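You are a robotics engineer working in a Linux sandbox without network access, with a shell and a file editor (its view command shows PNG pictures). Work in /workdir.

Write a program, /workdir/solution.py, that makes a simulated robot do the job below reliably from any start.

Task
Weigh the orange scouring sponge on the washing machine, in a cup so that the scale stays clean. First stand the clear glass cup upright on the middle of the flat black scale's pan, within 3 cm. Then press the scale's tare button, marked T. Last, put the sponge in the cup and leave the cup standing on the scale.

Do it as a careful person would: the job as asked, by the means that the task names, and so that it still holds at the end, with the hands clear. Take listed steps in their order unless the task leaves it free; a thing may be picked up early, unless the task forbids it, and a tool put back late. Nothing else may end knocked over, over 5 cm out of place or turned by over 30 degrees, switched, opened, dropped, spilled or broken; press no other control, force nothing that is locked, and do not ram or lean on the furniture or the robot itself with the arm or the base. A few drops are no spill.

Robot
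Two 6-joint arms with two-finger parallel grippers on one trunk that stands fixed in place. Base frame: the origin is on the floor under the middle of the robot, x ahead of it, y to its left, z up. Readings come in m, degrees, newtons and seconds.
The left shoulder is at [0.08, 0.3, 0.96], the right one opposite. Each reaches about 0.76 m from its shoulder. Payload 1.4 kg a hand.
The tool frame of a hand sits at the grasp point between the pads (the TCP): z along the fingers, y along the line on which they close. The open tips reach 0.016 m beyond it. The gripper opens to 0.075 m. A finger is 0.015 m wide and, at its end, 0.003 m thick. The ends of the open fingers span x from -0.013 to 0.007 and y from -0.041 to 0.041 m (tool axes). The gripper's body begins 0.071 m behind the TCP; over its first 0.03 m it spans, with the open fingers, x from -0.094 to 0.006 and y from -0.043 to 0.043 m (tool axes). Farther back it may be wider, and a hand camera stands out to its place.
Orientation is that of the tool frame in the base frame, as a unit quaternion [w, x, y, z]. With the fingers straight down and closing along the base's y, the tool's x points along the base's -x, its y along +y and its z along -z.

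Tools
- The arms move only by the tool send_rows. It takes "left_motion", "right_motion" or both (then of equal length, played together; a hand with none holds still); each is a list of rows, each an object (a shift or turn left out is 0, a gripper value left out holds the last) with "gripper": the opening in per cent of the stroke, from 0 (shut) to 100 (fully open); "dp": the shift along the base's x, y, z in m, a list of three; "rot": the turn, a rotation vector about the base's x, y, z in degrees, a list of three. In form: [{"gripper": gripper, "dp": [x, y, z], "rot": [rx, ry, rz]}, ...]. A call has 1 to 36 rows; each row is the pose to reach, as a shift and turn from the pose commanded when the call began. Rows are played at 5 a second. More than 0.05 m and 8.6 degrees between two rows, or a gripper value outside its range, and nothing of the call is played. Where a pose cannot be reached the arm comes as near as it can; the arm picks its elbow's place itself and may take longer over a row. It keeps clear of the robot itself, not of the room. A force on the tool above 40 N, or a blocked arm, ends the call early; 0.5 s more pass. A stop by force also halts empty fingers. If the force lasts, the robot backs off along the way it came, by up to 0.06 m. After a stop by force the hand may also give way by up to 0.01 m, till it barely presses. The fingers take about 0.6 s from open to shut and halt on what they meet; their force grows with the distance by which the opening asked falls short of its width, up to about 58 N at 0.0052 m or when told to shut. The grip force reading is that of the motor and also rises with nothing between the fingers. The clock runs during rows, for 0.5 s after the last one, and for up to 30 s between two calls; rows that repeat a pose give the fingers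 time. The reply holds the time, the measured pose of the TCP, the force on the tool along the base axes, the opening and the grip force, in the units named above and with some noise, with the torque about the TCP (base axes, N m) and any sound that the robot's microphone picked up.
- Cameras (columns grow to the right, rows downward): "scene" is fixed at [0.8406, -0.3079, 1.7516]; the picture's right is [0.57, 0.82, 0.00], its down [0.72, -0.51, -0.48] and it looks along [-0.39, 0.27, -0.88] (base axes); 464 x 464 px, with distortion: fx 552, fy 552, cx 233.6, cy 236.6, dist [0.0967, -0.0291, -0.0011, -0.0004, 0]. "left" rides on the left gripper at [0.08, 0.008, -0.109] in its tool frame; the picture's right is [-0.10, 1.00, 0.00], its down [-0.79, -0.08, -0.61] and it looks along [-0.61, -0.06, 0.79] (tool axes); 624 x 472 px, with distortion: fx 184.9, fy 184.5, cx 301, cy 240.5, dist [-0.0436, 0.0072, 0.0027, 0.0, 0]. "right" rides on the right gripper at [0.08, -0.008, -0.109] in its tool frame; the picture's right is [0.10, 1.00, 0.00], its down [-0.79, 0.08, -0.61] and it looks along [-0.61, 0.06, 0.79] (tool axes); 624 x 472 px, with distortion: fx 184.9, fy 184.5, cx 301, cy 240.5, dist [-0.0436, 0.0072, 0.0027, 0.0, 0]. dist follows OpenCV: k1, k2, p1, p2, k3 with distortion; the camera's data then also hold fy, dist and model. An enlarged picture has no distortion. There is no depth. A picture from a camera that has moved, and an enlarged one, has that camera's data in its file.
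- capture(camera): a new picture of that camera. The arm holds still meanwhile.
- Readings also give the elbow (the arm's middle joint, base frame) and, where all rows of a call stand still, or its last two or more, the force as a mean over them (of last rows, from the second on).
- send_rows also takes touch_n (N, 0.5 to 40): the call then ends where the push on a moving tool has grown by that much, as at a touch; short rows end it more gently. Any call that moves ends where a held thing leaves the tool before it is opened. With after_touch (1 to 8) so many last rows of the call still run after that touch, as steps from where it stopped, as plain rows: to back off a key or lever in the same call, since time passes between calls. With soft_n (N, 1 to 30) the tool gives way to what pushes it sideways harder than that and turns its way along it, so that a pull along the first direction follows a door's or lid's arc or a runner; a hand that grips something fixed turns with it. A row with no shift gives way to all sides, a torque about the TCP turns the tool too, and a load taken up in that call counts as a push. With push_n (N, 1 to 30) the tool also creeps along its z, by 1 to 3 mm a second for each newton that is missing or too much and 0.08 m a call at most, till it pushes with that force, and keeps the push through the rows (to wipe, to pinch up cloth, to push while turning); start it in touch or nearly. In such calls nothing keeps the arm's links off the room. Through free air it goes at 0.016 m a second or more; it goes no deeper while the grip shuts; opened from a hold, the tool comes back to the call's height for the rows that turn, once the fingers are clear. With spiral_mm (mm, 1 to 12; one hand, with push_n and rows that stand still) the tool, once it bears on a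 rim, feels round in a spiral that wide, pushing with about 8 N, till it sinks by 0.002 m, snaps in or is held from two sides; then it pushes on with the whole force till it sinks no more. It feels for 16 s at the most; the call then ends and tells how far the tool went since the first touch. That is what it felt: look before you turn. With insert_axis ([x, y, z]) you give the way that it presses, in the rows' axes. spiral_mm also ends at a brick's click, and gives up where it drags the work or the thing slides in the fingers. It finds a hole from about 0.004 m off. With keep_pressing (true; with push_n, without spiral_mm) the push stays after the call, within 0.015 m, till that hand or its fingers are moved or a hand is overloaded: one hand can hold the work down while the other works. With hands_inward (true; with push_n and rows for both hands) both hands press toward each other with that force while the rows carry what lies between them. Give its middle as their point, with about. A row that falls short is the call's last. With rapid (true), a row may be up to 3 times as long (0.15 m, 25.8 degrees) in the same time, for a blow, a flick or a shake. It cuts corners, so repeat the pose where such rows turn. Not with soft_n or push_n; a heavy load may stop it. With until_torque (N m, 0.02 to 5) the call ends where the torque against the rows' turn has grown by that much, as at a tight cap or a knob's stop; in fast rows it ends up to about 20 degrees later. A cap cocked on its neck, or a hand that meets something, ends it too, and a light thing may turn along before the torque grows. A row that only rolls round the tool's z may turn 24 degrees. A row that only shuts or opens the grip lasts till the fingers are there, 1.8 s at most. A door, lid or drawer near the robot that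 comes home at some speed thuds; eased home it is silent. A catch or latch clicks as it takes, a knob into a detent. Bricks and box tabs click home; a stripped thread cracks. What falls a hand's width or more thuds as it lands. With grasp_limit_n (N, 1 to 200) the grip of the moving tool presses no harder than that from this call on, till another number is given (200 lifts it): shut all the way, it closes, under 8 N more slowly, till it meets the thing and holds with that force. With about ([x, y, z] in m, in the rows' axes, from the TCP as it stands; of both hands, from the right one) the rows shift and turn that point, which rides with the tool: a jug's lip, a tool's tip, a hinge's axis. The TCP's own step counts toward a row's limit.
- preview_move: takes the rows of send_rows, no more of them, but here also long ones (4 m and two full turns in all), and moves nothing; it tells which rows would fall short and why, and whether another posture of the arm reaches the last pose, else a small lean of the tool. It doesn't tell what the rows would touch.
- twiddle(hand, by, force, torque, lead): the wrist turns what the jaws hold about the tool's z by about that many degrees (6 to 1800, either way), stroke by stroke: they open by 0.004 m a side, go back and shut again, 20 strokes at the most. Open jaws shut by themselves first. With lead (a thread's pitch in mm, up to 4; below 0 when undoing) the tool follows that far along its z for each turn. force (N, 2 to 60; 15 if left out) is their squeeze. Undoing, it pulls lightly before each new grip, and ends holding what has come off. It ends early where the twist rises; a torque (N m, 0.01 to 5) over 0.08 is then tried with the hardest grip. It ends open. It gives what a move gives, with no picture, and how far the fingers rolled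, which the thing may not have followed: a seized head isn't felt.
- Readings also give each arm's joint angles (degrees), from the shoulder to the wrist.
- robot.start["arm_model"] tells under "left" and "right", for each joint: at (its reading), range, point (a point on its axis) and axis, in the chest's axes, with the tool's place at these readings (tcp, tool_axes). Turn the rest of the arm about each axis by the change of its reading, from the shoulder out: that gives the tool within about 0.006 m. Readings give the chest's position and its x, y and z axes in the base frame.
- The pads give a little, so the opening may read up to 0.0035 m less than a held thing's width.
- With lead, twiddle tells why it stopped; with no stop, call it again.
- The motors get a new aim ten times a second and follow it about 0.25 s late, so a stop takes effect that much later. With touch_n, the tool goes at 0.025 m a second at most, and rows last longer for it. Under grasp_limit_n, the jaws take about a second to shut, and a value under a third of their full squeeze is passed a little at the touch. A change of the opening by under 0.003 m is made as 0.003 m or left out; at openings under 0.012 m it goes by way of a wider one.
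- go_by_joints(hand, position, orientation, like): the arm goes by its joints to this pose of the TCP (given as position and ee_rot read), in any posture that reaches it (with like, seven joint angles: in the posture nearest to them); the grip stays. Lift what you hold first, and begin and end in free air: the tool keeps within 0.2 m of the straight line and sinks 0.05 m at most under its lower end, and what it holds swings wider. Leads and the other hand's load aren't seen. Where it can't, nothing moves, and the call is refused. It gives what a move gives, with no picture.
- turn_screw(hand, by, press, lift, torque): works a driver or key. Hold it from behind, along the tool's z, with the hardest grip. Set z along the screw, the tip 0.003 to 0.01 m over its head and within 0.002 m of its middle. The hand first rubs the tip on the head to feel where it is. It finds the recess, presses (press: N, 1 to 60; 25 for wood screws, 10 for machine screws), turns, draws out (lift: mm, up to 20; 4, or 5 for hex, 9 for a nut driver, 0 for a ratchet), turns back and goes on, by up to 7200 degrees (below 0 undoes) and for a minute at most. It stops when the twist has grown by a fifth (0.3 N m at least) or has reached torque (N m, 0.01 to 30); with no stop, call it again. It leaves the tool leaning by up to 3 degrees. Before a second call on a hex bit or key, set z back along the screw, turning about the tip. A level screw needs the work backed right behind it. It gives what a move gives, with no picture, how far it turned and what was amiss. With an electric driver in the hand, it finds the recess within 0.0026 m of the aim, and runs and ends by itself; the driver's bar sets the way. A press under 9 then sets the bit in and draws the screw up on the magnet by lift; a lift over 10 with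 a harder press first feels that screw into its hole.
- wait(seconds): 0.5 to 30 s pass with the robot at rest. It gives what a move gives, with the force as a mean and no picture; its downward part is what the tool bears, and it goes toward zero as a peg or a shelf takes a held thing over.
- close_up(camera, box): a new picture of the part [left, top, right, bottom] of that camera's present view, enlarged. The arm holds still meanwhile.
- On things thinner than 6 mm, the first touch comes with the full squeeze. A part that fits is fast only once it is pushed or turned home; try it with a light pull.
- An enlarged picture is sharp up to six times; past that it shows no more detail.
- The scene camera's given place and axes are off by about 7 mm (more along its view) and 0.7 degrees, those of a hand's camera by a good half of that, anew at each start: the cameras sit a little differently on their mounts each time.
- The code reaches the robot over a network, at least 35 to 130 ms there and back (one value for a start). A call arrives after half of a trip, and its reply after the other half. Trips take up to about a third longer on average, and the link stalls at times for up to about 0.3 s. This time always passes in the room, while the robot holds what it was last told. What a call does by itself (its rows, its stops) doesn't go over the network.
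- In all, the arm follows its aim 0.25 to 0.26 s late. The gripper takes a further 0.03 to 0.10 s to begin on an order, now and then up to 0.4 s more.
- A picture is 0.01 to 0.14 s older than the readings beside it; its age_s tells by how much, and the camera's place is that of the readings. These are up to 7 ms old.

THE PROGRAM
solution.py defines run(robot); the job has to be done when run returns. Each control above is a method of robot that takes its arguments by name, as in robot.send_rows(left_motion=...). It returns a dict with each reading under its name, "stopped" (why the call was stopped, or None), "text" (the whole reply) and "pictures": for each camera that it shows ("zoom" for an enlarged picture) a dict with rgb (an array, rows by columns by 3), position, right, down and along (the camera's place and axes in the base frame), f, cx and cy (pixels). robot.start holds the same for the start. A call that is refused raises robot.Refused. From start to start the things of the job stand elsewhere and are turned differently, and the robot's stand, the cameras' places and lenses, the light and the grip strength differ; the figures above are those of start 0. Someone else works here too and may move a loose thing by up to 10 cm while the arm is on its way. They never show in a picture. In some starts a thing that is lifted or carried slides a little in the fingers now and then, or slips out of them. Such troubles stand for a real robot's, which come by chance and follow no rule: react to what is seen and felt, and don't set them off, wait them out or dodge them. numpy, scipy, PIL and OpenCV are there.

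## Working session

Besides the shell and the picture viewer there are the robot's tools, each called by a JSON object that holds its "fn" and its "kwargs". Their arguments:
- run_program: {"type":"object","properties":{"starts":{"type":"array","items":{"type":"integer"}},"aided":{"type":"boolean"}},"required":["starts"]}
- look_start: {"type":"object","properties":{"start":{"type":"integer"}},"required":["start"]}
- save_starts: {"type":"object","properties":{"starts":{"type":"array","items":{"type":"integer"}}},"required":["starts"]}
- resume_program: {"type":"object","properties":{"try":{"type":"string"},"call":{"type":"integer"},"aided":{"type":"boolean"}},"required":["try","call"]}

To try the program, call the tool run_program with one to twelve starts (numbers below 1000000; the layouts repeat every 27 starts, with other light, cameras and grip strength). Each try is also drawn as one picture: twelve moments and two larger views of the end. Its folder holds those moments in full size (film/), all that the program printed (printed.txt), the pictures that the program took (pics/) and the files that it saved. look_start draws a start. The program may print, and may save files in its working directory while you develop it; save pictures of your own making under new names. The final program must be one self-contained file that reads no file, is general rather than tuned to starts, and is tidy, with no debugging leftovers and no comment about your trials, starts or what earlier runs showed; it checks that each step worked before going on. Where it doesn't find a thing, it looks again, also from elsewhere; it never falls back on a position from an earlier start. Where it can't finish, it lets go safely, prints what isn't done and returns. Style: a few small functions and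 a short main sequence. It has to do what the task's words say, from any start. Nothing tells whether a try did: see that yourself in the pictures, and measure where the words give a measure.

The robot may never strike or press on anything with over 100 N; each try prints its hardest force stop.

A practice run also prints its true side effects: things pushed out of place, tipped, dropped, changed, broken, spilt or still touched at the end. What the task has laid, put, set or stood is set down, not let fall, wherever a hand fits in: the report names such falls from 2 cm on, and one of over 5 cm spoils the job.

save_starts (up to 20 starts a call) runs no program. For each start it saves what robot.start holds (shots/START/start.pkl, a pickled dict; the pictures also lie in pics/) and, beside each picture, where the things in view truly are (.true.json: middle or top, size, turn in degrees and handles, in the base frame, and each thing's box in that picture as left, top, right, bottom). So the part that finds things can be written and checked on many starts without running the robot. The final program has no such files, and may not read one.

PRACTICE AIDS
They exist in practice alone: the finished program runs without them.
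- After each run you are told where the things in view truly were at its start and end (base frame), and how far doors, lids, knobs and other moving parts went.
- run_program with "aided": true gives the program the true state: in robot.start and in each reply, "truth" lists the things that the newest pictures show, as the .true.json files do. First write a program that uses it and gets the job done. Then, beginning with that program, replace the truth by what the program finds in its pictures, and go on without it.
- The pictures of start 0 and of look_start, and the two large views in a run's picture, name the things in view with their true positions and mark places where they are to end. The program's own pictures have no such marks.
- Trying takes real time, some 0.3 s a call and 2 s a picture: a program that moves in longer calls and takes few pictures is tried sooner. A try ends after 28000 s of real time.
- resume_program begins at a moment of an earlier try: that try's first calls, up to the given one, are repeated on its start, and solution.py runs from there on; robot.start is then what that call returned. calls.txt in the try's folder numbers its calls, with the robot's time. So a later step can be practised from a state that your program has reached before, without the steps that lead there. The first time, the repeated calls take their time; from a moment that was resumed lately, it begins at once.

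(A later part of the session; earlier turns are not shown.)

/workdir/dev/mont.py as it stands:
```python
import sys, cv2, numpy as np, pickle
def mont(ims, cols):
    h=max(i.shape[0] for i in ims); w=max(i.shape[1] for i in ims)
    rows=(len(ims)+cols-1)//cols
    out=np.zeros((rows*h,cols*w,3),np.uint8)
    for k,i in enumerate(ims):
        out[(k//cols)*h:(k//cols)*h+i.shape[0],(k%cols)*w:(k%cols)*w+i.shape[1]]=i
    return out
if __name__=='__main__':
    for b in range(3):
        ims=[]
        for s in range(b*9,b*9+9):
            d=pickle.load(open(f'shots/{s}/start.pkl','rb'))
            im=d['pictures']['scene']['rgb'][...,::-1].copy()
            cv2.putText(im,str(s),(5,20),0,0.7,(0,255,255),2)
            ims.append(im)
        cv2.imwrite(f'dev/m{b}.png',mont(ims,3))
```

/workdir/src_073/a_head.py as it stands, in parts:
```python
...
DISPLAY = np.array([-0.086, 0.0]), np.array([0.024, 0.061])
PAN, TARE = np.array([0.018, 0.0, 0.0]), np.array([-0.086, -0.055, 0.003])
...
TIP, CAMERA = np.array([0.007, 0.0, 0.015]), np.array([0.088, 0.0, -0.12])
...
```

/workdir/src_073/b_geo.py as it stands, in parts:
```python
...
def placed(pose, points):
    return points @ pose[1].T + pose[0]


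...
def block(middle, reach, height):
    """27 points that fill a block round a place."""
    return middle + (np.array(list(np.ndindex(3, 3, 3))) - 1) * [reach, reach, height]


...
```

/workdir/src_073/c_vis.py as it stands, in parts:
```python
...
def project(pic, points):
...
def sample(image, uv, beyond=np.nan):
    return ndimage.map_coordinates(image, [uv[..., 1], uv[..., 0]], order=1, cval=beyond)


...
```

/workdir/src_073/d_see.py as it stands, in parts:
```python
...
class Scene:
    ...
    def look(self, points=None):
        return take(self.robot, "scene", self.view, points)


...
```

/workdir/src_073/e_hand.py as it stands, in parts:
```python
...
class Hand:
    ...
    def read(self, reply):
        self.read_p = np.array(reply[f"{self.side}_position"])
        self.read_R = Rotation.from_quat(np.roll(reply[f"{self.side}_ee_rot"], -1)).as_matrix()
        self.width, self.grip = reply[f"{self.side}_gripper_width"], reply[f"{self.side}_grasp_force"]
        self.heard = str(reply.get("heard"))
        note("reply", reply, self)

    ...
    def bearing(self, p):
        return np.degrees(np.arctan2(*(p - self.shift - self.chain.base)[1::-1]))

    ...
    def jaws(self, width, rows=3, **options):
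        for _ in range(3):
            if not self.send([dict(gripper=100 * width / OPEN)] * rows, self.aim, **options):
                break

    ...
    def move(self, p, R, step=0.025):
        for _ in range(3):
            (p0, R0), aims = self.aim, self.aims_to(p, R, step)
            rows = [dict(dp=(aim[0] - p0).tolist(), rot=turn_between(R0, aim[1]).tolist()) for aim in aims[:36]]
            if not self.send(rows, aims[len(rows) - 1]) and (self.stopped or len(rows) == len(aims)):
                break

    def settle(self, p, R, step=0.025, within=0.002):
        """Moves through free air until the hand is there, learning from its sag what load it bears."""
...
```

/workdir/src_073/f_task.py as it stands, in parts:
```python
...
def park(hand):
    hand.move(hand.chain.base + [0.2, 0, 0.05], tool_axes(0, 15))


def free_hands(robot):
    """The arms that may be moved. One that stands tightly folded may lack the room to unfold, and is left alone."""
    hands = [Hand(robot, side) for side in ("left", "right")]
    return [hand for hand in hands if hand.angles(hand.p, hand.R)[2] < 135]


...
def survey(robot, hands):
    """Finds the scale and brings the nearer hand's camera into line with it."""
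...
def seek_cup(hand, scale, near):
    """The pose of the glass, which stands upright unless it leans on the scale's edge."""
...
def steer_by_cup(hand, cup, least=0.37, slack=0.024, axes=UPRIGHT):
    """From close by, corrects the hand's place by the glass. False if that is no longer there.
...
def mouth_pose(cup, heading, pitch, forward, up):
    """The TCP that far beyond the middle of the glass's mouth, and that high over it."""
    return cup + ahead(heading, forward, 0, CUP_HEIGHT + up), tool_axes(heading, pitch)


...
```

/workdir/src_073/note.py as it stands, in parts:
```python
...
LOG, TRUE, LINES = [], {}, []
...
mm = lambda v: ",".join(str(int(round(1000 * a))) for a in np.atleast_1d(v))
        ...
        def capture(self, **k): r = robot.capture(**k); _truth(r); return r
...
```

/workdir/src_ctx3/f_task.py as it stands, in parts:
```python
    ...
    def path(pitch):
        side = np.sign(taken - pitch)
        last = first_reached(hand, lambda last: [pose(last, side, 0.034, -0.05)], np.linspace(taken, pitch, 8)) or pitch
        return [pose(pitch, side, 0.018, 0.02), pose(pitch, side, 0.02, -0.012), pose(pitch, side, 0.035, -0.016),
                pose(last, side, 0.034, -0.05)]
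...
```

View /workdir/dev/m1.png

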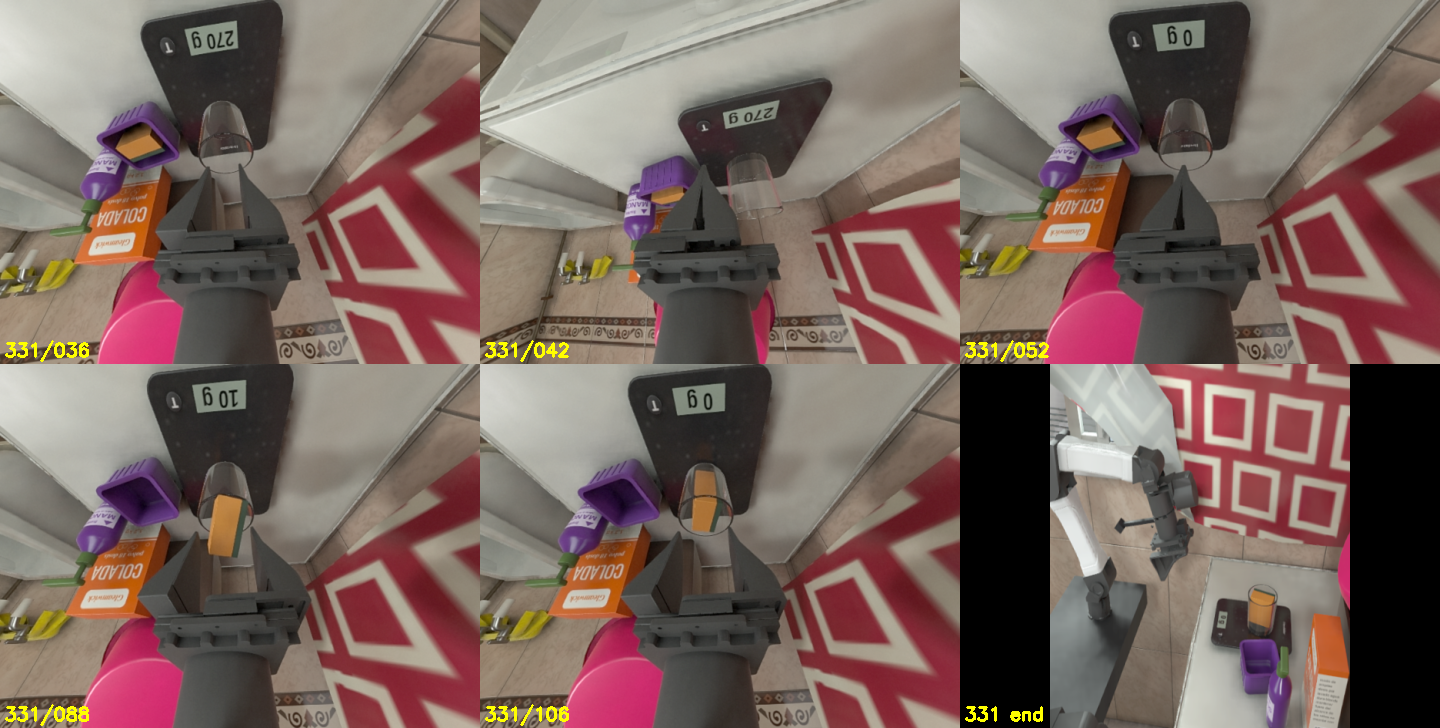

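View /workdir/dev/end331.png

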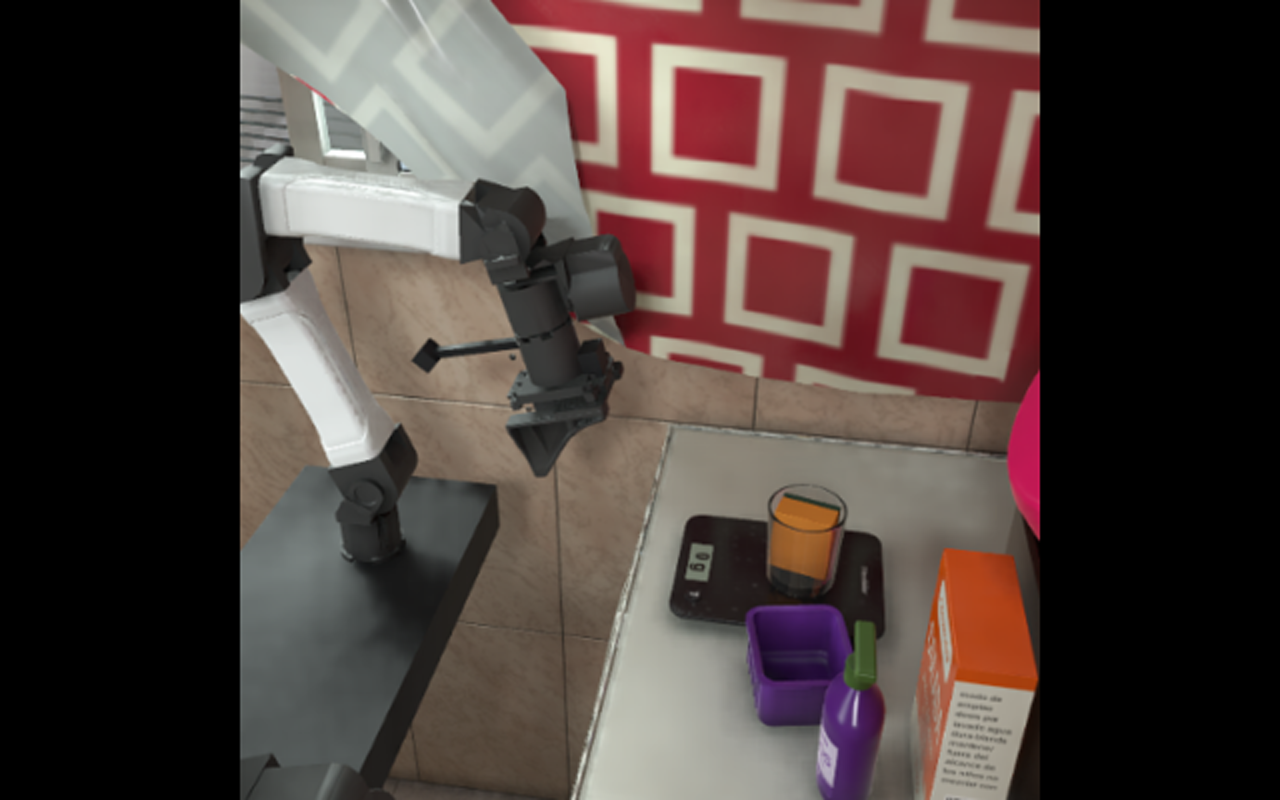

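```bash
cd /workdir && sed -n 70,91p runs/073_start331/calls.txt | tr '\n' ';'; echo; cat dev/res.py; cat src/note.py; grep -l "click" runs/0[3-7]*/printed.txt | wc -l; for f in runs/0[3-7]*/printed.txt; do n=$(grep -c "click" $f); [ "$n" -gt 1 ] && echo $f $n; done; grep -h "click" runs/072_start71/printed.txt | cut -c1-300
```

```text
70 105.7 s send_rows;71 109.3 s send_rows;72 109.3 s capture;73 109.4 s close_up;74 109.7 s close_up;75 111.0 s send_rows;76 113.0 s send_rows;77 113.0 s close_up;78 113.7 s close_up;79 116.6 s send_rows;80 118.2 s send_rows;81 120.5 s send_rows;82 123.3 s send_rows;83 126.2 s send_rows;84 127.6 s send_rows;85 129.7 s send_rows;86 133.8 s send_rows;87 133.9 s capture;88 133.9 s close_up;89 134.2 s close_up;90 137.4 s send_rows;91 138.8 s send_rows;


_run2 = run
def run(robot):
    robot.start["pictures"] = {s: robot.capture(camera=s)["pictures"][s] for s in ("left", "right")}
    _run2(robot)


import pickle
LOG, TRUE, LINES = [], {}, []
VERBOSE = ()
mm = lambda v: ",".join(str(int(round(1000 * a))) for a in np.atleast_1d(v))
def _truth(reply):
    for t in reply.get("truth") or []:
        if not (t["name"] == "tumbler" and "top" in t): TRUE[t["name"]] = t
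_take = take
def take(robot, camera, view, points=None):
    class Spy:
        def capture(self, **k): r = robot.capture(**k); _truth(r); return r
        def close_up(self, **k): r = robot.close_up(**k); _truth(r); return r
    return _take(Spy(), camera, view, points)
def say(*a):
    LINES.append(" ".join(map(str, a))); open("notes.txt", "w").write("\n".join(LINES) + "\n")
def note(tag, pic, cam, place=None, *vals):
    if tag == "reply":
        _truth(pic); cam.last = pic
        if hasattr(cam, "aim"):
            qa, qm = cam.chain.angles(*cam.aim), cam.chain.angles(cam.read_p, cam.read_R); cup = TRUE.get("tumbler")
            open("trace.txt", "a").write(f"{len(LINES)} t{pic.get('clock')} p {mm(cam.p)} p-aim {mm(cam.read_p - cam.aim[0])} load {mm(cam.load)} dq {np.round(qm - qa, 1)} q {np.round(qm)} J {pic[cam.side + '_joint angles']} w {mm(cam.width)}\n")
        if pic.get("stopped") or pic.get("heard"): say("   !", pic.get("clock"), str(pic.get("stopped"))[:70], pic.get("heard"), "w", mm(cam.width))
        return
    ish = isinstance(cam, Hand); out = [tag, "H" if ish else "S", *[round(float(v), 2) for v in vals]]
    cup, sp, bk = TRUE.get("tumbler"), TRUE.get("scouring sponge"), TRUE.get("soap basket")
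    if tag == "cup": out += ["at", mm(place)] + (["err", mm(place + [0, 0, 0.046] - cup["centre"]), "tilt", cup["tilt"]] if cup else [])
    elif tag == "sponge": out += ["at", mm(place)] + (["err", mm(place - [0, 0, 0.032] - sp["centre"])] if sp else [])
    elif tag == "scale": out += ["at", mm(place)]
    elif place is not None: out += ["off", mm(cam.p - place), "w", mm(cam.width), "g", cam.last[cam.side + "_grasp_force"], "F", np.round(cam.last[cam.side + "_wrist_force"]), "L", mm(cam.load)]
    if sp and cup and tag in ("held", "into", "poke", "fill", "turn"):
        A = turn(UP, cam.bearing(np.array(cup["centre"]))) if ish else np.eye(3); rim = np.array(cup["centre"]) + [0, 0, 0.046]
        out += ["| sp", mm(A.T @ (sp["centre"] - rim)), "top", mm(sp["top_z"] - rim[2]), "cup", mm(cup["centre"]), cup["tilt"]]
    if sp and bk and tag in ("sdown", "slift"):
        out += ["| sp-tcp", mm(cam.R.T @ (sp["centre"] - cam.p)), "bk", mm(bk["centre"]), bk["yaw"]]
    say(*out)
    if pic is not None:
        LOG.append(dict(tag=tag, pic={**pic, "rgb": cv2.imencode(".png", pic["rgb"])[1]}, truth=dict(TRUE), place=place, vals=vals, **(dict(p=cam.p, R=cam.R, width=cam.width) if ish else {})))
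_run = run
def run(robot):
    try: _run(robot)
    finally: pickle.dump(LOG, open("log.pkl", "wb"))
0
```

```bash
cd /workdir && echo "--- clicks per debug try:"; for f in runs/0[3-7]*/notes.txt; do grep -c "click" $f; done | sort | uniq -c; for f in runs/0[3-7]*/notes.txt; do n=$(grep -c "click" $f); [ "$n" -gt 1 ] && echo $f $n && grep -n click $f; done
cat > solution.py <<'E'
def run(robot):
    print("CALL", robot.start.get("clock"), "heard:", robot.start.get("heard"), "stopped:", robot.start.get("stopped"))
    print(robot.start.get("left_position"), robot.start.get("left_ee_rot"), robot.start.get("left_wrist_force"))
    robot.capture(camera="scene")
    robot.capture(camera="left")
E
```

```text
--- clicks per debug try:
     57 0
     48 1
```

{"fn": "resume_program", "kwargs": {"try": "073_start331", "call": 83, "aided": true}}

```text
start 331: the program ran to its end; ended at 126 s after 2 calls; force stops 0; side effects: old sponge is still touched; picture: runs/074_start331/film.png
truly, at the start (base frame, m): tumbler middle [0.522, 0.509, 0.896], turned -66.0 degrees; kitchen scale pan top [0.528, 0.32, 0.868], turned -90.0 degrees; kitchen scale tare button middle [0.424, 0.265, 0.869], slid to -0.0 (shut 0.0, open 0.002); scouring sponge middle [0.534, 0.173, 0.884]; tumbler top [0.522, 0.509, 0.862], turned -66.0 degrees; washing machine programme dial middle [0.349, 0.305, 0.768], turned to 0.0 degrees (shut 0.0, open 300.0); kitchen scale middle [0.51, 0.32, 0.859], turned -90.0 degrees; detergent drawer middle [0.407, 0.503, 0.767], slid to -0.0 (shut 0.0, open 0.13); soap basket middle [0.535, 0.172, 0.88], turned -78.0 degrees; washing machine start button middle [0.353, 0.055, 0.776], slid to -0.0 (shut 0.0, open 0.004); hand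 soap bottle middle [0.58, 0.072, 0.922], turned -90.0 degrees; hand soap pump middle [0.58, 0.054, 1.025], slid to -0.0 (shut 0.0, open 0.013); washing powder box middle [0.667, 0.078, 0.956], turned -90.0 degrees; washing machine door middle [0.346, 0.304, 0.455], turned to -0.0 degrees (shut 0.0, open 92.0)
truly, at the end (base frame, m): tumbler middle [0.533, 0.316, 0.914], turned -93.0 degrees; kitchen scale pan top [0.528, 0.32, 0.868], turned -90.0 degrees; kitchen scale tare button middle [0.424, 0.265, 0.869], slid to -0.0 (shut 0.0, open 0.002); scouring sponge middle [0.533, 0.314, 0.945]; tumbler top [0.533, 0.316, 0.88], turned -93.0 degrees; kitchen scale middle [0.51, 0.32, 0.859], turned -90.0 degrees; soap basket middle [0.535, 0.172, 0.88], turned -78.0 degrees; hand soap bottle middle [0.58, 0.072, 0.922], turned -90.0 degrees; washing machine programme dial middle [0.349, 0.305, 0.768], turned to 0.0 degrees (shut 0.0, open 300.0); hand soap pump middle [0.58, 0.054, 1.025], slid to -0.0 (shut 0.0, open 0.013); washing powder box middle [0.667, 0.078, 0.956], turned -90.0 degrees; detergent drawer middle [0.407, 0.503, 0.767], slid to -0.0 (shut 0.0, open 0.13); rag box middle [0.815, 0.165, 0.951], turned -90.0 degrees; washing machine start button middle [0.353, 0.055, 0.776], slid to -0.0 (shut 0.0, open 0.004); large basin middle [0.801, 0.164, 1.213], turned -90.0 degrees
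truly, parts that move: kitchen scale tare button slides from 0 (shut) to 2 (open) mm: -0 at the start, -0 to 2 on the way, -0 at the end; washing machine programme dial turns from 0 (shut) to 300 (open) degrees: 0 at the start, 0 to 0 on the way, 0 at the end; detergent drawer slides from 0 (shut) to 130 (open) mm: -0 at the start, -0 to -0 on the way, -0 at the end; washing machine start button slides from 0 (shut) to 4 (open) mm: -0 at the start, -0 to -0 on the way, -0 at the end; hand soap pump slides from 0 (shut) to 13 (open) mm: -0 at the start, -0 to -0 on the way, -0 at the end; washing machine door turns from 0 (shut) to 92 (open) degrees: -0 at the start, -0 to -0 on the way, -0 at the end
CALL 126.2 heard: None stopped: None
[0.5311, 0.314, 0.9682] [0.583, 0.071, 0.808, -0.048] [1.9, -0.8, -2.2]
```

{"fn": "resume_program", "kwargs": {"try": "073_start331", "call": 82, "aided": true}}

```text
start 331: the program ran to its end; ended at 123 s after 2 calls; force stops 0; side effects: old sponge is still touched; picture: runs/075_start331/film.png
truly, at the start (base frame, m): tumbler middle [0.522, 0.509, 0.896], turned -66.0 degrees; kitchen scale pan top [0.528, 0.32, 0.868], turned -90.0 degrees; kitchen scale tare button middle [0.424, 0.265, 0.869], slid to -0.0 (shut 0.0, open 0.002); scouring sponge middle [0.534, 0.173, 0.884]; tumbler top [0.522, 0.509, 0.862], turned -66.0 degrees; washing machine programme dial middle [0.349, 0.305, 0.768], turned to 0.0 degrees (shut 0.0, open 300.0); kitchen scale middle [0.51, 0.32, 0.859], turned -90.0 degrees; detergent drawer middle [0.407, 0.503, 0.767], slid to -0.0 (shut 0.0, open 0.13); soap basket middle [0.535, 0.172, 0.88], turned -78.0 degrees; washing machine start button middle [0.353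, 0.055, 0.776], slid to -0.0 (shut 0.0, open 0.004); hand soap bottle middle [0.58, 0.072, 0.922], turned -90.0 degrees; hand soap pump middle [0.58, 0.054, 1.025], slid to -0.0 (shut 0.0, open 0.013); washing powder box middle [0.667, 0.078, 0.956], turned -90.0 degrees; washing machine door middle [0.346, 0.304, 0.455], turned to -0.0 degrees (shut 0.0, open 92.0)
truly, at the end (base frame, m): tumbler middle [0.533, 0.316, 0.914], turned -93.0 degrees; kitchen scale pan top [0.528, 0.32, 0.868], turned -90.0 degrees; kitchen scale tare button middle [0.424, 0.265, 0.869], slid to -0.0 (shut 0.0, open 0.002); scouring sponge middle [0.534, 0.313, 0.987]; tumbler top [0.533, 0.316, 0.88], turned -93.0 degrees; kitchen scale middle [0.51, 0.32, 0.859], turned -90.0 degrees; soap basket middle [0.535, 0.172, 0.88], turned -78.0 degrees; hand soap pump middle [0.58, 0.054, 1.025], slid to -0.0 (shut 0.0, open 0.013); hand soap bottle middle [0.58, 0.072, 0.922], turned -90.0 degrees; washing powder box middle [0.667, 0.078, 0.956], turned -90.0 degrees; washing machine programme dial middle [0.349, 0.305, 0.768], turned to 0.0 degrees (shut 0.0, open 300.0); detergent drawer middle [0.407, 0.503, 0.767], slid to -0.0 (shut 0.0, open 0.13); rag box middle [0.815, 0.165, 0.951], turned -90.0 degrees; large basin middle [0.801, 0.164, 1.213], turned -90.0 degrees; washing machine start button middle [0.353, 0.055, 0.776], slid to -0.0 (shut 0.0, open 0.004)
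truly, parts that move: kitchen scale tare button slides from 0 (shut) to 2 (open) mm: -0 at the start, -0 to 2 on the way, -0 at the end; washing machine programme dial turns from 0 (shut) to 300 (open) degrees: 0 at the start, 0 to 0 on the way, 0 at the end; detergent drawer slides from 0 (shut) to 130 (open) mm: -0 at the start, -0 to -0 on the way, -0 at the end; washing machine start button slides from 0 (shut) to 4 (open) mm: -0 at the start, -0 to -0 on the way, -0 at the end; hand soap pump slides from 0 (shut) to 13 (open) mm: -0 at the start, -0 to -0 on the way, -0 at the end; washing machine door turns from 0 (shut) to 92 (open) degrees: -0 at the start, -0 to -0 on the way, -0 at the end
CALL 123.3 heard: None stopped: None
[0.5314, 0.3131, 1.0099] [0.587, 0.072, 0.805, -0.047] [-4.9, -1.3, -0.6]
```

{"fn": "resume_program", "kwargs": {"try": "073_start331", "call": 84, "aided": true}}

```text
start 331: the program ran to its end; ended at 128 s after 2 calls; force stops 0; side effects: none; picture: runs/076_start331/film.png
truly, at the start (base frame, m): tumbler middle [0.522, 0.509, 0.896], turned -66.0 degrees; kitchen scale pan top [0.528, 0.32, 0.868], turned -90.0 degrees; kitchen scale tare button middle [0.424, 0.265, 0.869], slid to -0.0 (shut 0.0, open 0.002); scouring sponge middle [0.534, 0.173, 0.884]; tumbler top [0.522, 0.509, 0.862], turned -66.0 degrees; washing machine programme dial middle [0.349, 0.305, 0.768], turned to 0.0 degrees (shut 0.0, open 300.0); kitchen scale middle [0.51, 0.32, 0.859], turned -90.0 degrees; detergent drawer middle [0.407, 0.503, 0.767], slid to -0.0 (shut 0.0, open 0.13); soap basket middle [0.535, 0.172, 0.88], turned -78.0 degrees; washing machine start button middle [0.353, 0.055, 0.776], slid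 to -0.0 (shut 0.0, open 0.004); hand soap bottle middle [0.58, 0.072, 0.922], turned -90.0 degrees; hand soap pump middle [0.58, 0.054, 1.025], slid to -0.0 (shut 0.0, open 0.013); washing powder box middle [0.667, 0.078, 0.956], turned -90.0 degrees; washing machine door middle [0.346, 0.304, 0.455], turned to -0.0 degrees (shut 0.0, open 92.0)
truly, at the end (base frame, m): tumbler middle [0.533, 0.316, 0.914], turned -93.0 degrees; kitchen scale pan top [0.528, 0.32, 0.868], turned -90.0 degrees; kitchen scale tare button middle [0.424, 0.265, 0.869], slid to -0.0 (shut 0.0, open 0.002); scouring sponge middle [0.533, 0.316, 0.923]; tumbler top [0.533, 0.316, 0.88], turned -93.0 degrees; kitchen scale middle [0.51, 0.32, 0.859], turned -90.0 degrees; soap basket middle [0.535, 0.172, 0.88], turned -78.0 degrees; hand soap bottle middle [0.58, 0.072, 0.922], turned -90.0 degrees; washing machine programme dial middle [0.349, 0.305, 0.768], turned to 0.0 degrees (shut 0.0, open 300.0); hand soap pump middle [0.58, 0.054, 1.025], slid to -0.0 (shut 0.0, open 0.013); washing powder box middle [0.667, 0.078, 0.956], turned -90.0 degrees; detergent drawer middle [0.407, 0.503, 0.767], slid to -0.0 (shut 0.0, open 0.13); rag box middle [0.815, 0.165, 0.951], turned -90.0 degrees; washing machine start button middle [0.353, 0.055, 0.776], slid to -0.0 (shut 0.0, open 0.004); large basin middle [0.801, 0.164, 1.213], turned -90.0 degrees
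truly, parts that move: kitchen scale tare button slides from 0 (shut) to 2 (open) mm: -0 at the start, -0 to -0 on the way, -0 at the end; washing machine programme dial turns from 0 (shut) to 300 (open) degrees: 0 at the start, 0 to 0 on the way, 0 at the end; detergent drawer slides from 0 (shut) to 130 (open) mm: -0 at the start, -0 to -0 on the way, -0 at the end; washing machine start button slides from 0 (shut) to 4 (open) mm: -0 at the start, -0 to -0 on the way, -0 at the end; hand soap pump slides from 0 (shut) to 13 (open) mm: -0 at the start, -0 to -0 on the way, -0 at the end; washing machine door turns from 0 (shut) to 92 (open) degrees: -0 at the start, -0 to -0 on the way, -0 at the end
CALL 127.6 heard: None stopped: None
[0.5311, 0.314, 0.9682] [0.583, 0.071, 0.808, -0.048] [2.1, -0.7, -1.3]
```

{"fn": "resume_program", "kwargs": {"try": "073_start331", "call": 85, "aided": true}}

```text
start 331: the program ran to its end; ended at 130 s after 2 calls; force stops 0; side effects: none; picture: runs/077_start331/film.png
truly, at the start (base frame, m): tumbler middle [0.522, 0.509, 0.896], turned -66.0 degrees; kitchen scale pan top [0.528, 0.32, 0.868], turned -90.0 degrees; kitchen scale tare button middle [0.424, 0.265, 0.869], slid to -0.0 (shut 0.0, open 0.002); scouring sponge middle [0.534, 0.173, 0.884]; tumbler top [0.522, 0.509, 0.862], turned -66.0 degrees; washing machine programme dial middle [0.349, 0.305, 0.768], turned to 0.0 degrees (shut 0.0, open 300.0); kitchen scale middle [0.51, 0.32, 0.859], turned -90.0 degrees; detergent drawer middle [0.407, 0.503, 0.767], slid to -0.0 (shut 0.0, open 0.13); soap basket middle [0.535, 0.172, 0.88], turned -78.0 degrees; washing machine start button middle [0.353, 0.055, 0.776], slid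 to -0.0 (shut 0.0, open 0.004); hand soap bottle middle [0.58, 0.072, 0.922], turned -90.0 degrees; hand soap pump middle [0.58, 0.054, 1.025], slid to -0.0 (shut 0.0, open 0.013); washing powder box middle [0.667, 0.078, 0.956], turned -90.0 degrees; washing machine door middle [0.346, 0.304, 0.455], turned to -0.0 degrees (shut 0.0, open 92.0)
truly, at the end (base frame, m): tumbler middle [0.533, 0.316, 0.914], turned -93.0 degrees; kitchen scale pan top [0.528, 0.32, 0.868], turned -90.0 degrees; kitchen scale tare button middle [0.424, 0.265, 0.869], slid to -0.0 (shut 0.0, open 0.002); scouring sponge middle [0.533, 0.316, 0.923]; tumbler top [0.533, 0.316, 0.88], turned -93.0 degrees; kitchen scale middle [0.51, 0.32, 0.859], turned -90.0 degrees; soap basket middle [0.535, 0.172, 0.88], turned -78.0 degrees; hand soap pump middle [0.58, 0.054, 1.025], slid to -0.0 (shut 0.0, open 0.013); hand soap bottle middle [0.58, 0.072, 0.922], turned -90.0 degrees; washing powder box middle [0.667, 0.078, 0.956], turned -90.0 degrees; washing machine programme dial middle [0.349, 0.305, 0.768], turned to 0.0 degrees (shut 0.0, open 300.0); detergent drawer middle [0.407, 0.503, 0.767], slid to -0.0 (shut 0.0, open 0.13); rag box middle [0.815, 0.165, 0.951], turned -90.0 degrees; large basin middle [0.801, 0.164, 1.213], turned -90.0 degrees; washing machine start button middle [0.353, 0.055, 0.776], slid to -0.0 (shut 0.0, open 0.004)
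truly, parts that move: kitchen scale tare button slides from 0 (shut) to 2 (open) mm: -0 at the start, -0 to -0 on the way, -0 at the end; washing machine programme dial turns from 0 (shut) to 300 (open) degrees: 0 at the start, 0 to 0 on the way, 0 at the end; detergent drawer slides from 0 (shut) to 130 (open) mm: -0 at the start, -0 to -0 on the way, -0 at the end; washing machine start button slides from 0 (shut) to 4 (open) mm: -0 at the start, -0 to -0 on the way, -0 at the end; hand soap pump slides from 0 (shut) to 13 (open) mm: -0 at the start, -0 to -0 on the way, -0 at the end; washing machine door turns from 0 (shut) to 92 (open) degrees: -0 at the start, -0 to -0 on the way, -0 at the end
CALL 129.7 heard: None stopped: None
[0.5199, 0.3126, 1.0187] [0.589, 0.074, 0.804, -0.049] [-2.6, -0.8, -0.6]
```

```bash
cd /workdir && cp solution.py dev/probe.py && cp final_073.py solution.py && cmp solution.py runs/073_start335/solution.py && echo restored
python3 - <<'E'
import glob,os,sys,cv2,numpy as np
sys.path.insert(0,'dev')
from mont import mont
ims=[]
for run,c in (('075',82),('074',83),('076',84),('077',85)):
    for cam in ('scene','left'):
        f=sorted(glob.glob(f'runs/{run}_start331/pics/*_{cam}.png'))[-1]
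        im=cv2.imread(f); im=(255*(im/255.)**0.75).astype(np.uint8)
        im=cv2.resize(im,(620,620) if cam=='scene' else (820,620),interpolation=cv2.INTER_CUBIC)
        cv2.putText(im,f'call {c} {cam}',(4,610),0,0.7,(0,255,255),2); ims.append(im)
rows=[np.hstack(ims[i:i+4]) for i in (0,4)]
cv2.imwrite('dev/m1.png',cv2.resize(np.vstack(rows),None,fx=.66,fy=.66,interpolation=cv2.INTER_AREA))
E
```

```text
restored
```

View /workdir/dev/m1.png

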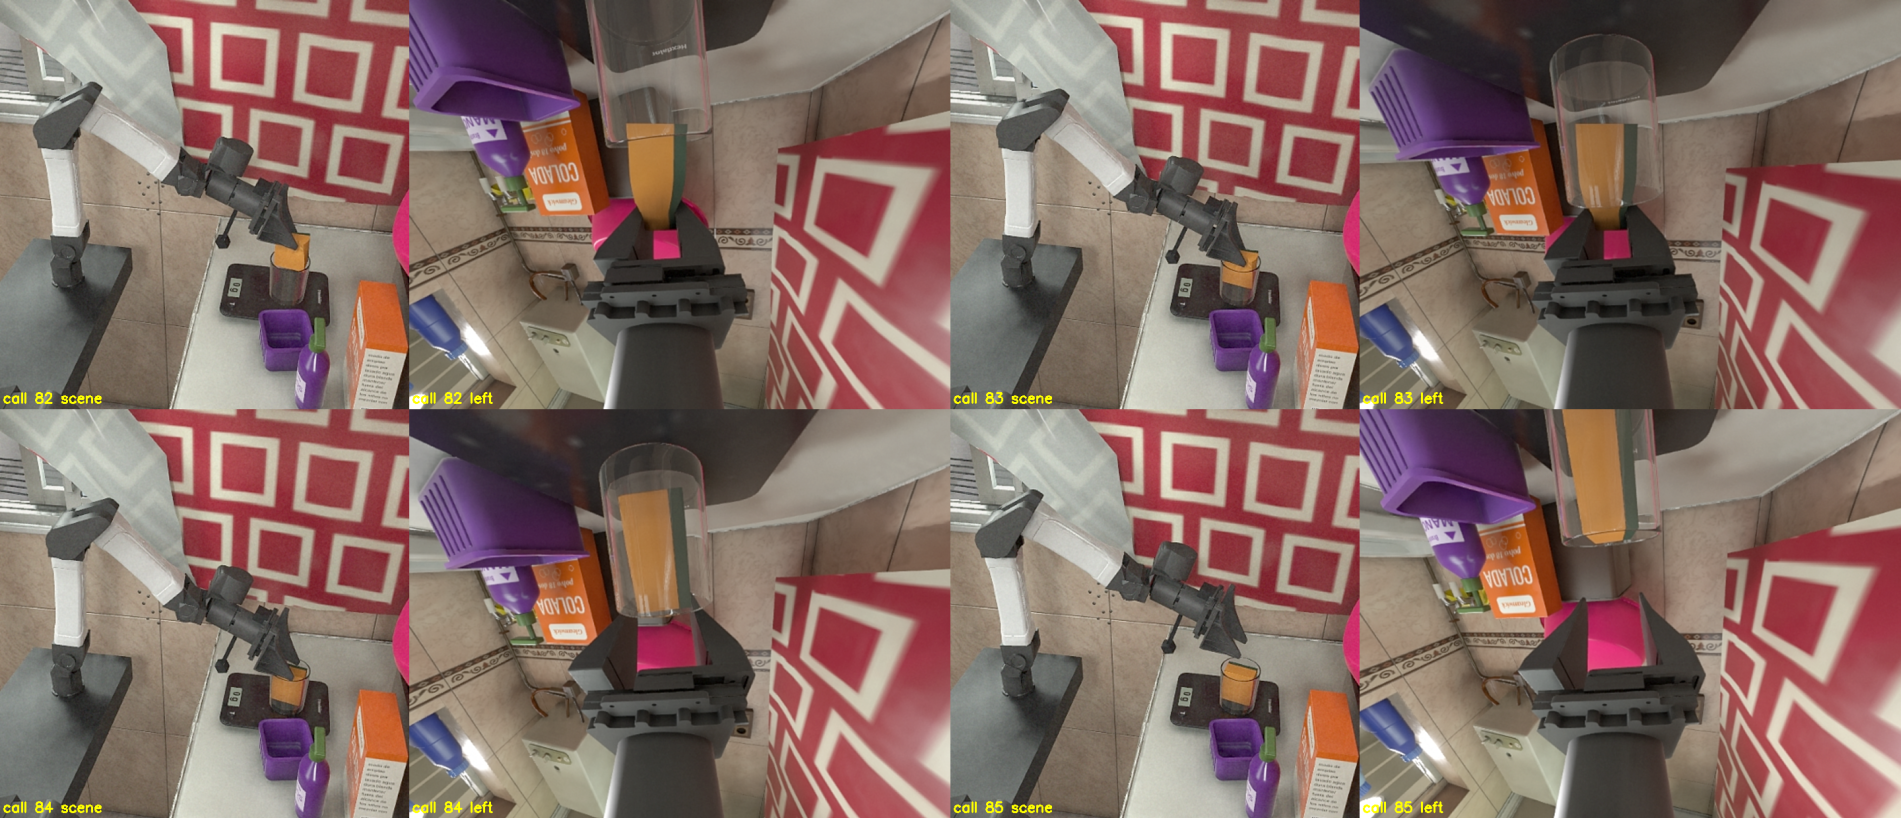

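```bash
cd /workdir && python3 - <<'E'
import glob,os,sys,cv2,numpy as np
sys.path.insert(0,'dev')
from mont import mont
ims=[]
for d in sorted(glob.glob('runs/0[3-7]*')):
    try: txt=open(d+'/printed.txt').read()
    except Exception: continue
    if 'Done: the sponge' not in txt: continue
    fs=[f for f in sorted(glob.glob(d+'/pics/*.png')) if f.endswith(('left.png','right.png'))]
    if not fs: continue
    im=cv2.imread(fs[-1])[0:200,190:470]; im=(255*(im/255.)**0.75).astype(np.uint8)
    im=cv2.resize(cv2.rotate(im,cv2.ROTATE_180),(160,114),interpolation=cv2.INTER_AREA)
    cv2.putText(im,os.path.basename(d).replace('_start','/'),(2,12),0,0.42,(0,255,255),1); ims.append(im)
print(len(ims))
cv2.imwrite('dev/m1.png',mont(ims,11))
E
```

```text
92
```

View /workdir/dev/m1.png

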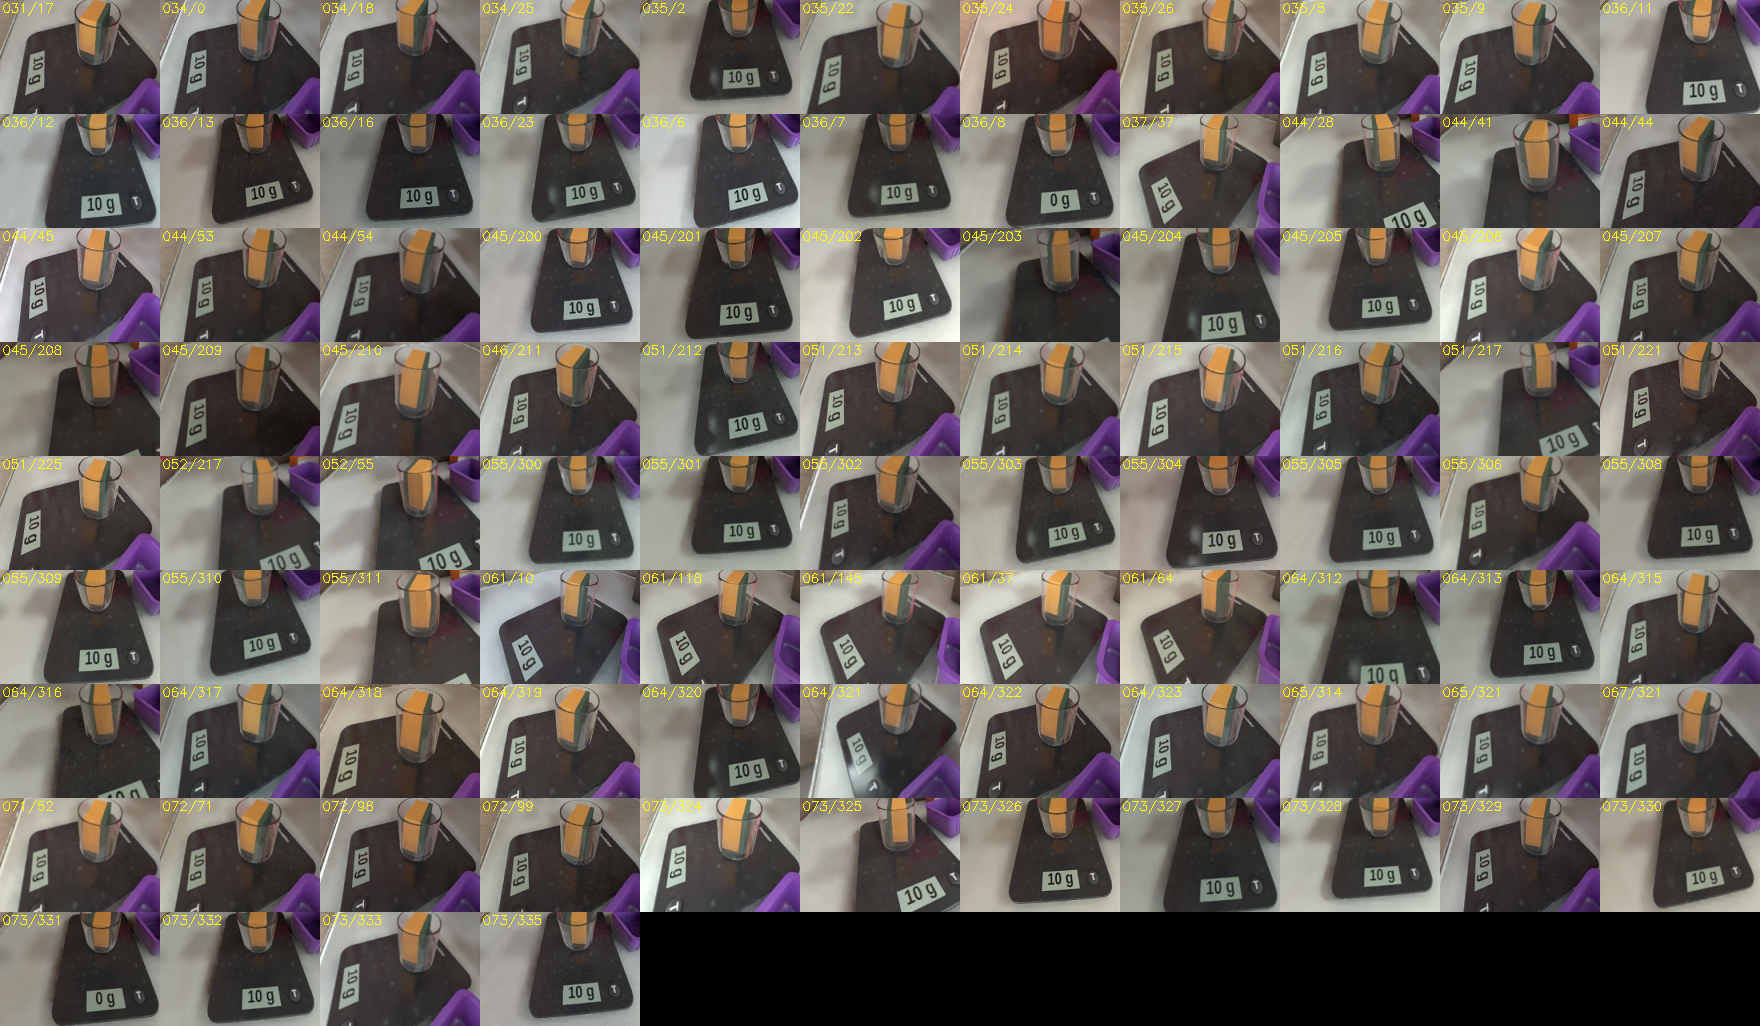

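```bash
cd /workdir && grep -n "def push_sponge" -A34 src/f_task.py; cat > dev/e28.py <<'E'


def plan_of_display(pic, scale):
    x, y = np.meshgrid(np.linspace(0.012, -0.012, 48), np.linspace(0.0305, -0.0305, 122), indexing="ij")
    pts = placed(scale, np.stack([x + DISPLAY[0][0], y, 0 * x], -1))
    return sample(pic["rgb"].astype(np.float32).mean(2), project(pic, pts), 0)


def run(robot):
    robot.start["pictures"] = {s: robot.capture(camera=s)["pictures"][s] for s in ("left", "right")}
    hands = free_hands(robot)
    for hand in hands:
        park(hand)
    hand, scale = survey(robot, hands)
    cup, _ = seek_cup(hand, scale, placed(scale, PAN))
    strips = []
    def watch(tag, n):
        for _ in range(n):
            strips.append(plan_of_display(hand.look(block(placed(scale, np.r_[DISPLAY[0], 0]), 0.035, 0)), scale))
            robot.wait(seconds=0.7)
        strips.append(np.zeros((6, 122)))
        print(tag, "sponge", TRUE.get("scouring sponge", {}).get("centre"), "cup", TRUE.get("tumbler", {}).get("centre"))
        cv2.imwrite("strips.png", np.vstack(strips))
    watch("before", 4)
    heading = hand.bearing(cup) - 12
    for depth in (0.006, 0.012, 0.018):
        def pose(up):
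            p, R = mouth_pose(cup, heading, 65, 0.008, up)
            return p - R @ TIP, R
        hand.settle(*pose(0.055), within=0.003)
        hand.jaws(0.016)
        if steer_by_cup(hand, cup):
            hand.move(*pose(0.035), step=0.005)
            hand.load = -0.3
            hand.move(*pose(-depth), step=0.004)
            hand.look()
            print("pressed", depth, TRUE.get("scouring sponge", {}).get("centre"), mm(hand.p - pose(0)[0]))
            hand.load = 0.0
            hand.move(*pose(0.055), step=0.012)
        cup, _ = seek_cup(hand, scale, cup)
        watch(f"after {depth}", 2)
E
bash mk.sh dbg dev/e28.py
```

```text
466:def push_sponge(hand, cup, heading):
467-    """Presses the sponge farther down into the glass with the sides of the fingers."""
468-    def pose(up):
469-        p, R = mouth_pose(cup, heading, 65, 0.008, up)
470-        return p - R @ TIP, R
471-    hand.settle(*pose(0.055), within=0.003)
472-    hand.jaws(0.016)
473-    if steer_by_cup(hand, cup):
474-        hand.move(*pose(0.035), step=0.005)
475-        hand.load = -0.3
476-        hand.move(*pose(-0.006), step=0.004)
477-        note("poke", hand.look(block(cup + CUP_HEIGHT * UP, 0.06, 0.06)), hand, pose(-0.006)[0])
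478-        hand.load = 0.0
479-        hand.move(*pose(0.055), step=0.012)
480-
481-
482-def put_sponge(hand, scale, cup):
483-    """Sees to it that the sponge is down in the glass, and the glass still on the middle of the pan."""
484-    near, heading = None, hand.bearing(cup)
485-    for _ in range(10):
486-        cup = stand_cup(hand, scale, cup, within=0.024)
487-        filled, out = sponge_at_cup(hand, cup)
488-        if filled < 0.12:
489-            sponge = seek_sponge(hand, scale, near)
490-            near, grip = sponge[0], take_sponge(hand, sponge)
491-            heading = max(hand.bearing(cup) + np.array([-12, 12]), key=lambda way: apart(cup - ahead(way, 0.12), near))
492-            if grip:
493-                insert_sponge(hand, cup, heading, *grip)
494-        elif out > 0.09:
495-            turn_sponge(hand, cup, heading)
496-        elif out > 0.02:
497-            push_sponge(hand, cup, heading)
498-        else:
499-            return
500-    raise Unfinished("the sponge is not down in the glass")
1180 solution.py
```

{"fn": "resume_program", "kwargs": {"try": "073_start331", "call": 89, "aided": true}}

```text
start 331: the program crashed; ended at 156 s after 19 calls; force stops 0; side effects: none; picture: runs/078_start331/film.png
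truly, at the start (base frame, m): tumbler middle [0.522, 0.509, 0.896], turned -66.0 degrees; kitchen scale pan top [0.528, 0.32, 0.868], turned -90.0 degrees; kitchen scale tare button middle [0.424, 0.265, 0.869], slid to -0.0 (shut 0.0, open 0.002); scouring sponge middle [0.534, 0.173, 0.884]; tumbler top [0.522, 0.509, 0.862], turned -66.0 degrees; washing machine programme dial middle [0.349, 0.305, 0.768], turned to 0.0 degrees (shut 0.0, open 300.0); kitchen scale middle [0.51, 0.32, 0.859], turned -90.0 degrees; detergent drawer middle [0.407, 0.503, 0.767], slid to -0.0 (shut 0.0, open 0.13); soap basket middle [0.535, 0.172, 0.88], turned -78.0 degrees; washing machine start button middle [0.353, 0.055, 0.776], slid to -0.0 (shut 0.0, open 0.004); hand soap bottle middle [0.58, 0.072, 0.922], turned -90.0 degrees; hand soap pump middle [0.58, 0.054, 1.025], slid to -0.0 (shut 0.0, open 0.013); washing powder box middle [0.667, 0.078, 0.956], turned -90.0 degrees; washing machine door middle [0.346, 0.304, 0.455], turned to -0.0 degrees (shut 0.0, open 92.0)
truly, at the end (base frame, m): tumbler middle [0.533, 0.316, 0.914], turned -93.0 degrees; kitchen scale pan top [0.528, 0.32, 0.868], turned -90.0 degrees; kitchen scale tare button middle [0.424, 0.265, 0.869], slid to -0.0 (shut 0.0, open 0.002); scouring sponge middle [0.533, 0.316, 0.923]; tumbler top [0.533, 0.316, 0.88], turned -93.0 degrees; washing machine programme dial middle [0.349, 0.305, 0.768], turned to 0.0 degrees (shut 0.0, open 300.0); kitchen scale middle [0.51, 0.32, 0.859], turned -90.0 degrees; soap basket middle [0.535, 0.172, 0.88], turned -78.0 degrees; washing machine start button middle [0.353, 0.055, 0.776], slid to -0.0 (shut 0.0, open 0.004); detergent drawer middle [0.407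, 0.503, 0.767], slid to -0.0 (shut 0.0, open 0.13); hand soap pump middle [0.58, 0.054, 1.025], slid to -0.0 (shut 0.0, open 0.013); hand soap bottle middle [0.58, 0.072, 0.922], turned -90.0 degrees
truly, parts that move: kitchen scale tare button slides from 0 (shut) to 2 (open) mm: -0 at the start, -0 to -0 on the way, -0 at the end; washing machine programme dial turns from 0 (shut) to 300 (open) degrees: 0 at the start, 0 to 0 on the way, 0 at the end; detergent drawer slides from 0 (shut) to 130 (open) mm: -0 at the start, -0 to -0 on the way, -0 at the end; washing machine start button slides from 0 (shut) to 4 (open) mm: -0 at the start, -0 to -0 on the way, -0 at the end; hand soap pump slides from 0 (shut) to 13 (open) mm: -0 at the start, -0 to -0 on the way, -0 at the end; washing machine door turns from 0 (shut) to 92 (open) degrees: -0 at the start, -0 to -0 on the way, -0 at the end
Traceback (most recent call last):
  File "solution.py", line 1153, in run
    hand, scale = survey(robot, hands)
                  ~~~~~~^^^^^^^^^^^^^^
  File "solution.py", line 631, in survey
    raise Unfinished("the scale was not found")
<run_path>.Unfinished: the scale was not found
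```

```bash
cd /workdir && cp final_073.py solution.py && d=$(ls -d runs/* | tail -1) && echo $d && python3 -c "
import cv2;im=cv2.imread('$d/strips.png');cv2.imwrite('dev/m1.png',cv2.resize(im,None,fx=1.5,fy=1.5))"
```

```text
runs/078_start331[ WARN:0@0.006] global loadsave.cpp:275 findDecoder imread_('runs/078_start331/strips.png'): can't open/read file: check file path/integrity
Traceback (most recent call last):
  File "<string>", line 2, in <module>
    import cv2;im=cv2.imread('runs/078_start331/strips.png');cv2.imwrite('dev/m1.png',cv2.resize(im,None,fx=1.5,fy=1.5))
                                                                                      ~~~~~~~~~~^^^^^^^^^^^^^^^^^^^^^^^
cv2.error: OpenCV(4.12.0) /io/opencv/modules/imgproc/src/resize.cpp:4208: error: (-215:Assertion failed) !ssize.empty() in function 'resize'
```

View /workdir/dev/m1.png

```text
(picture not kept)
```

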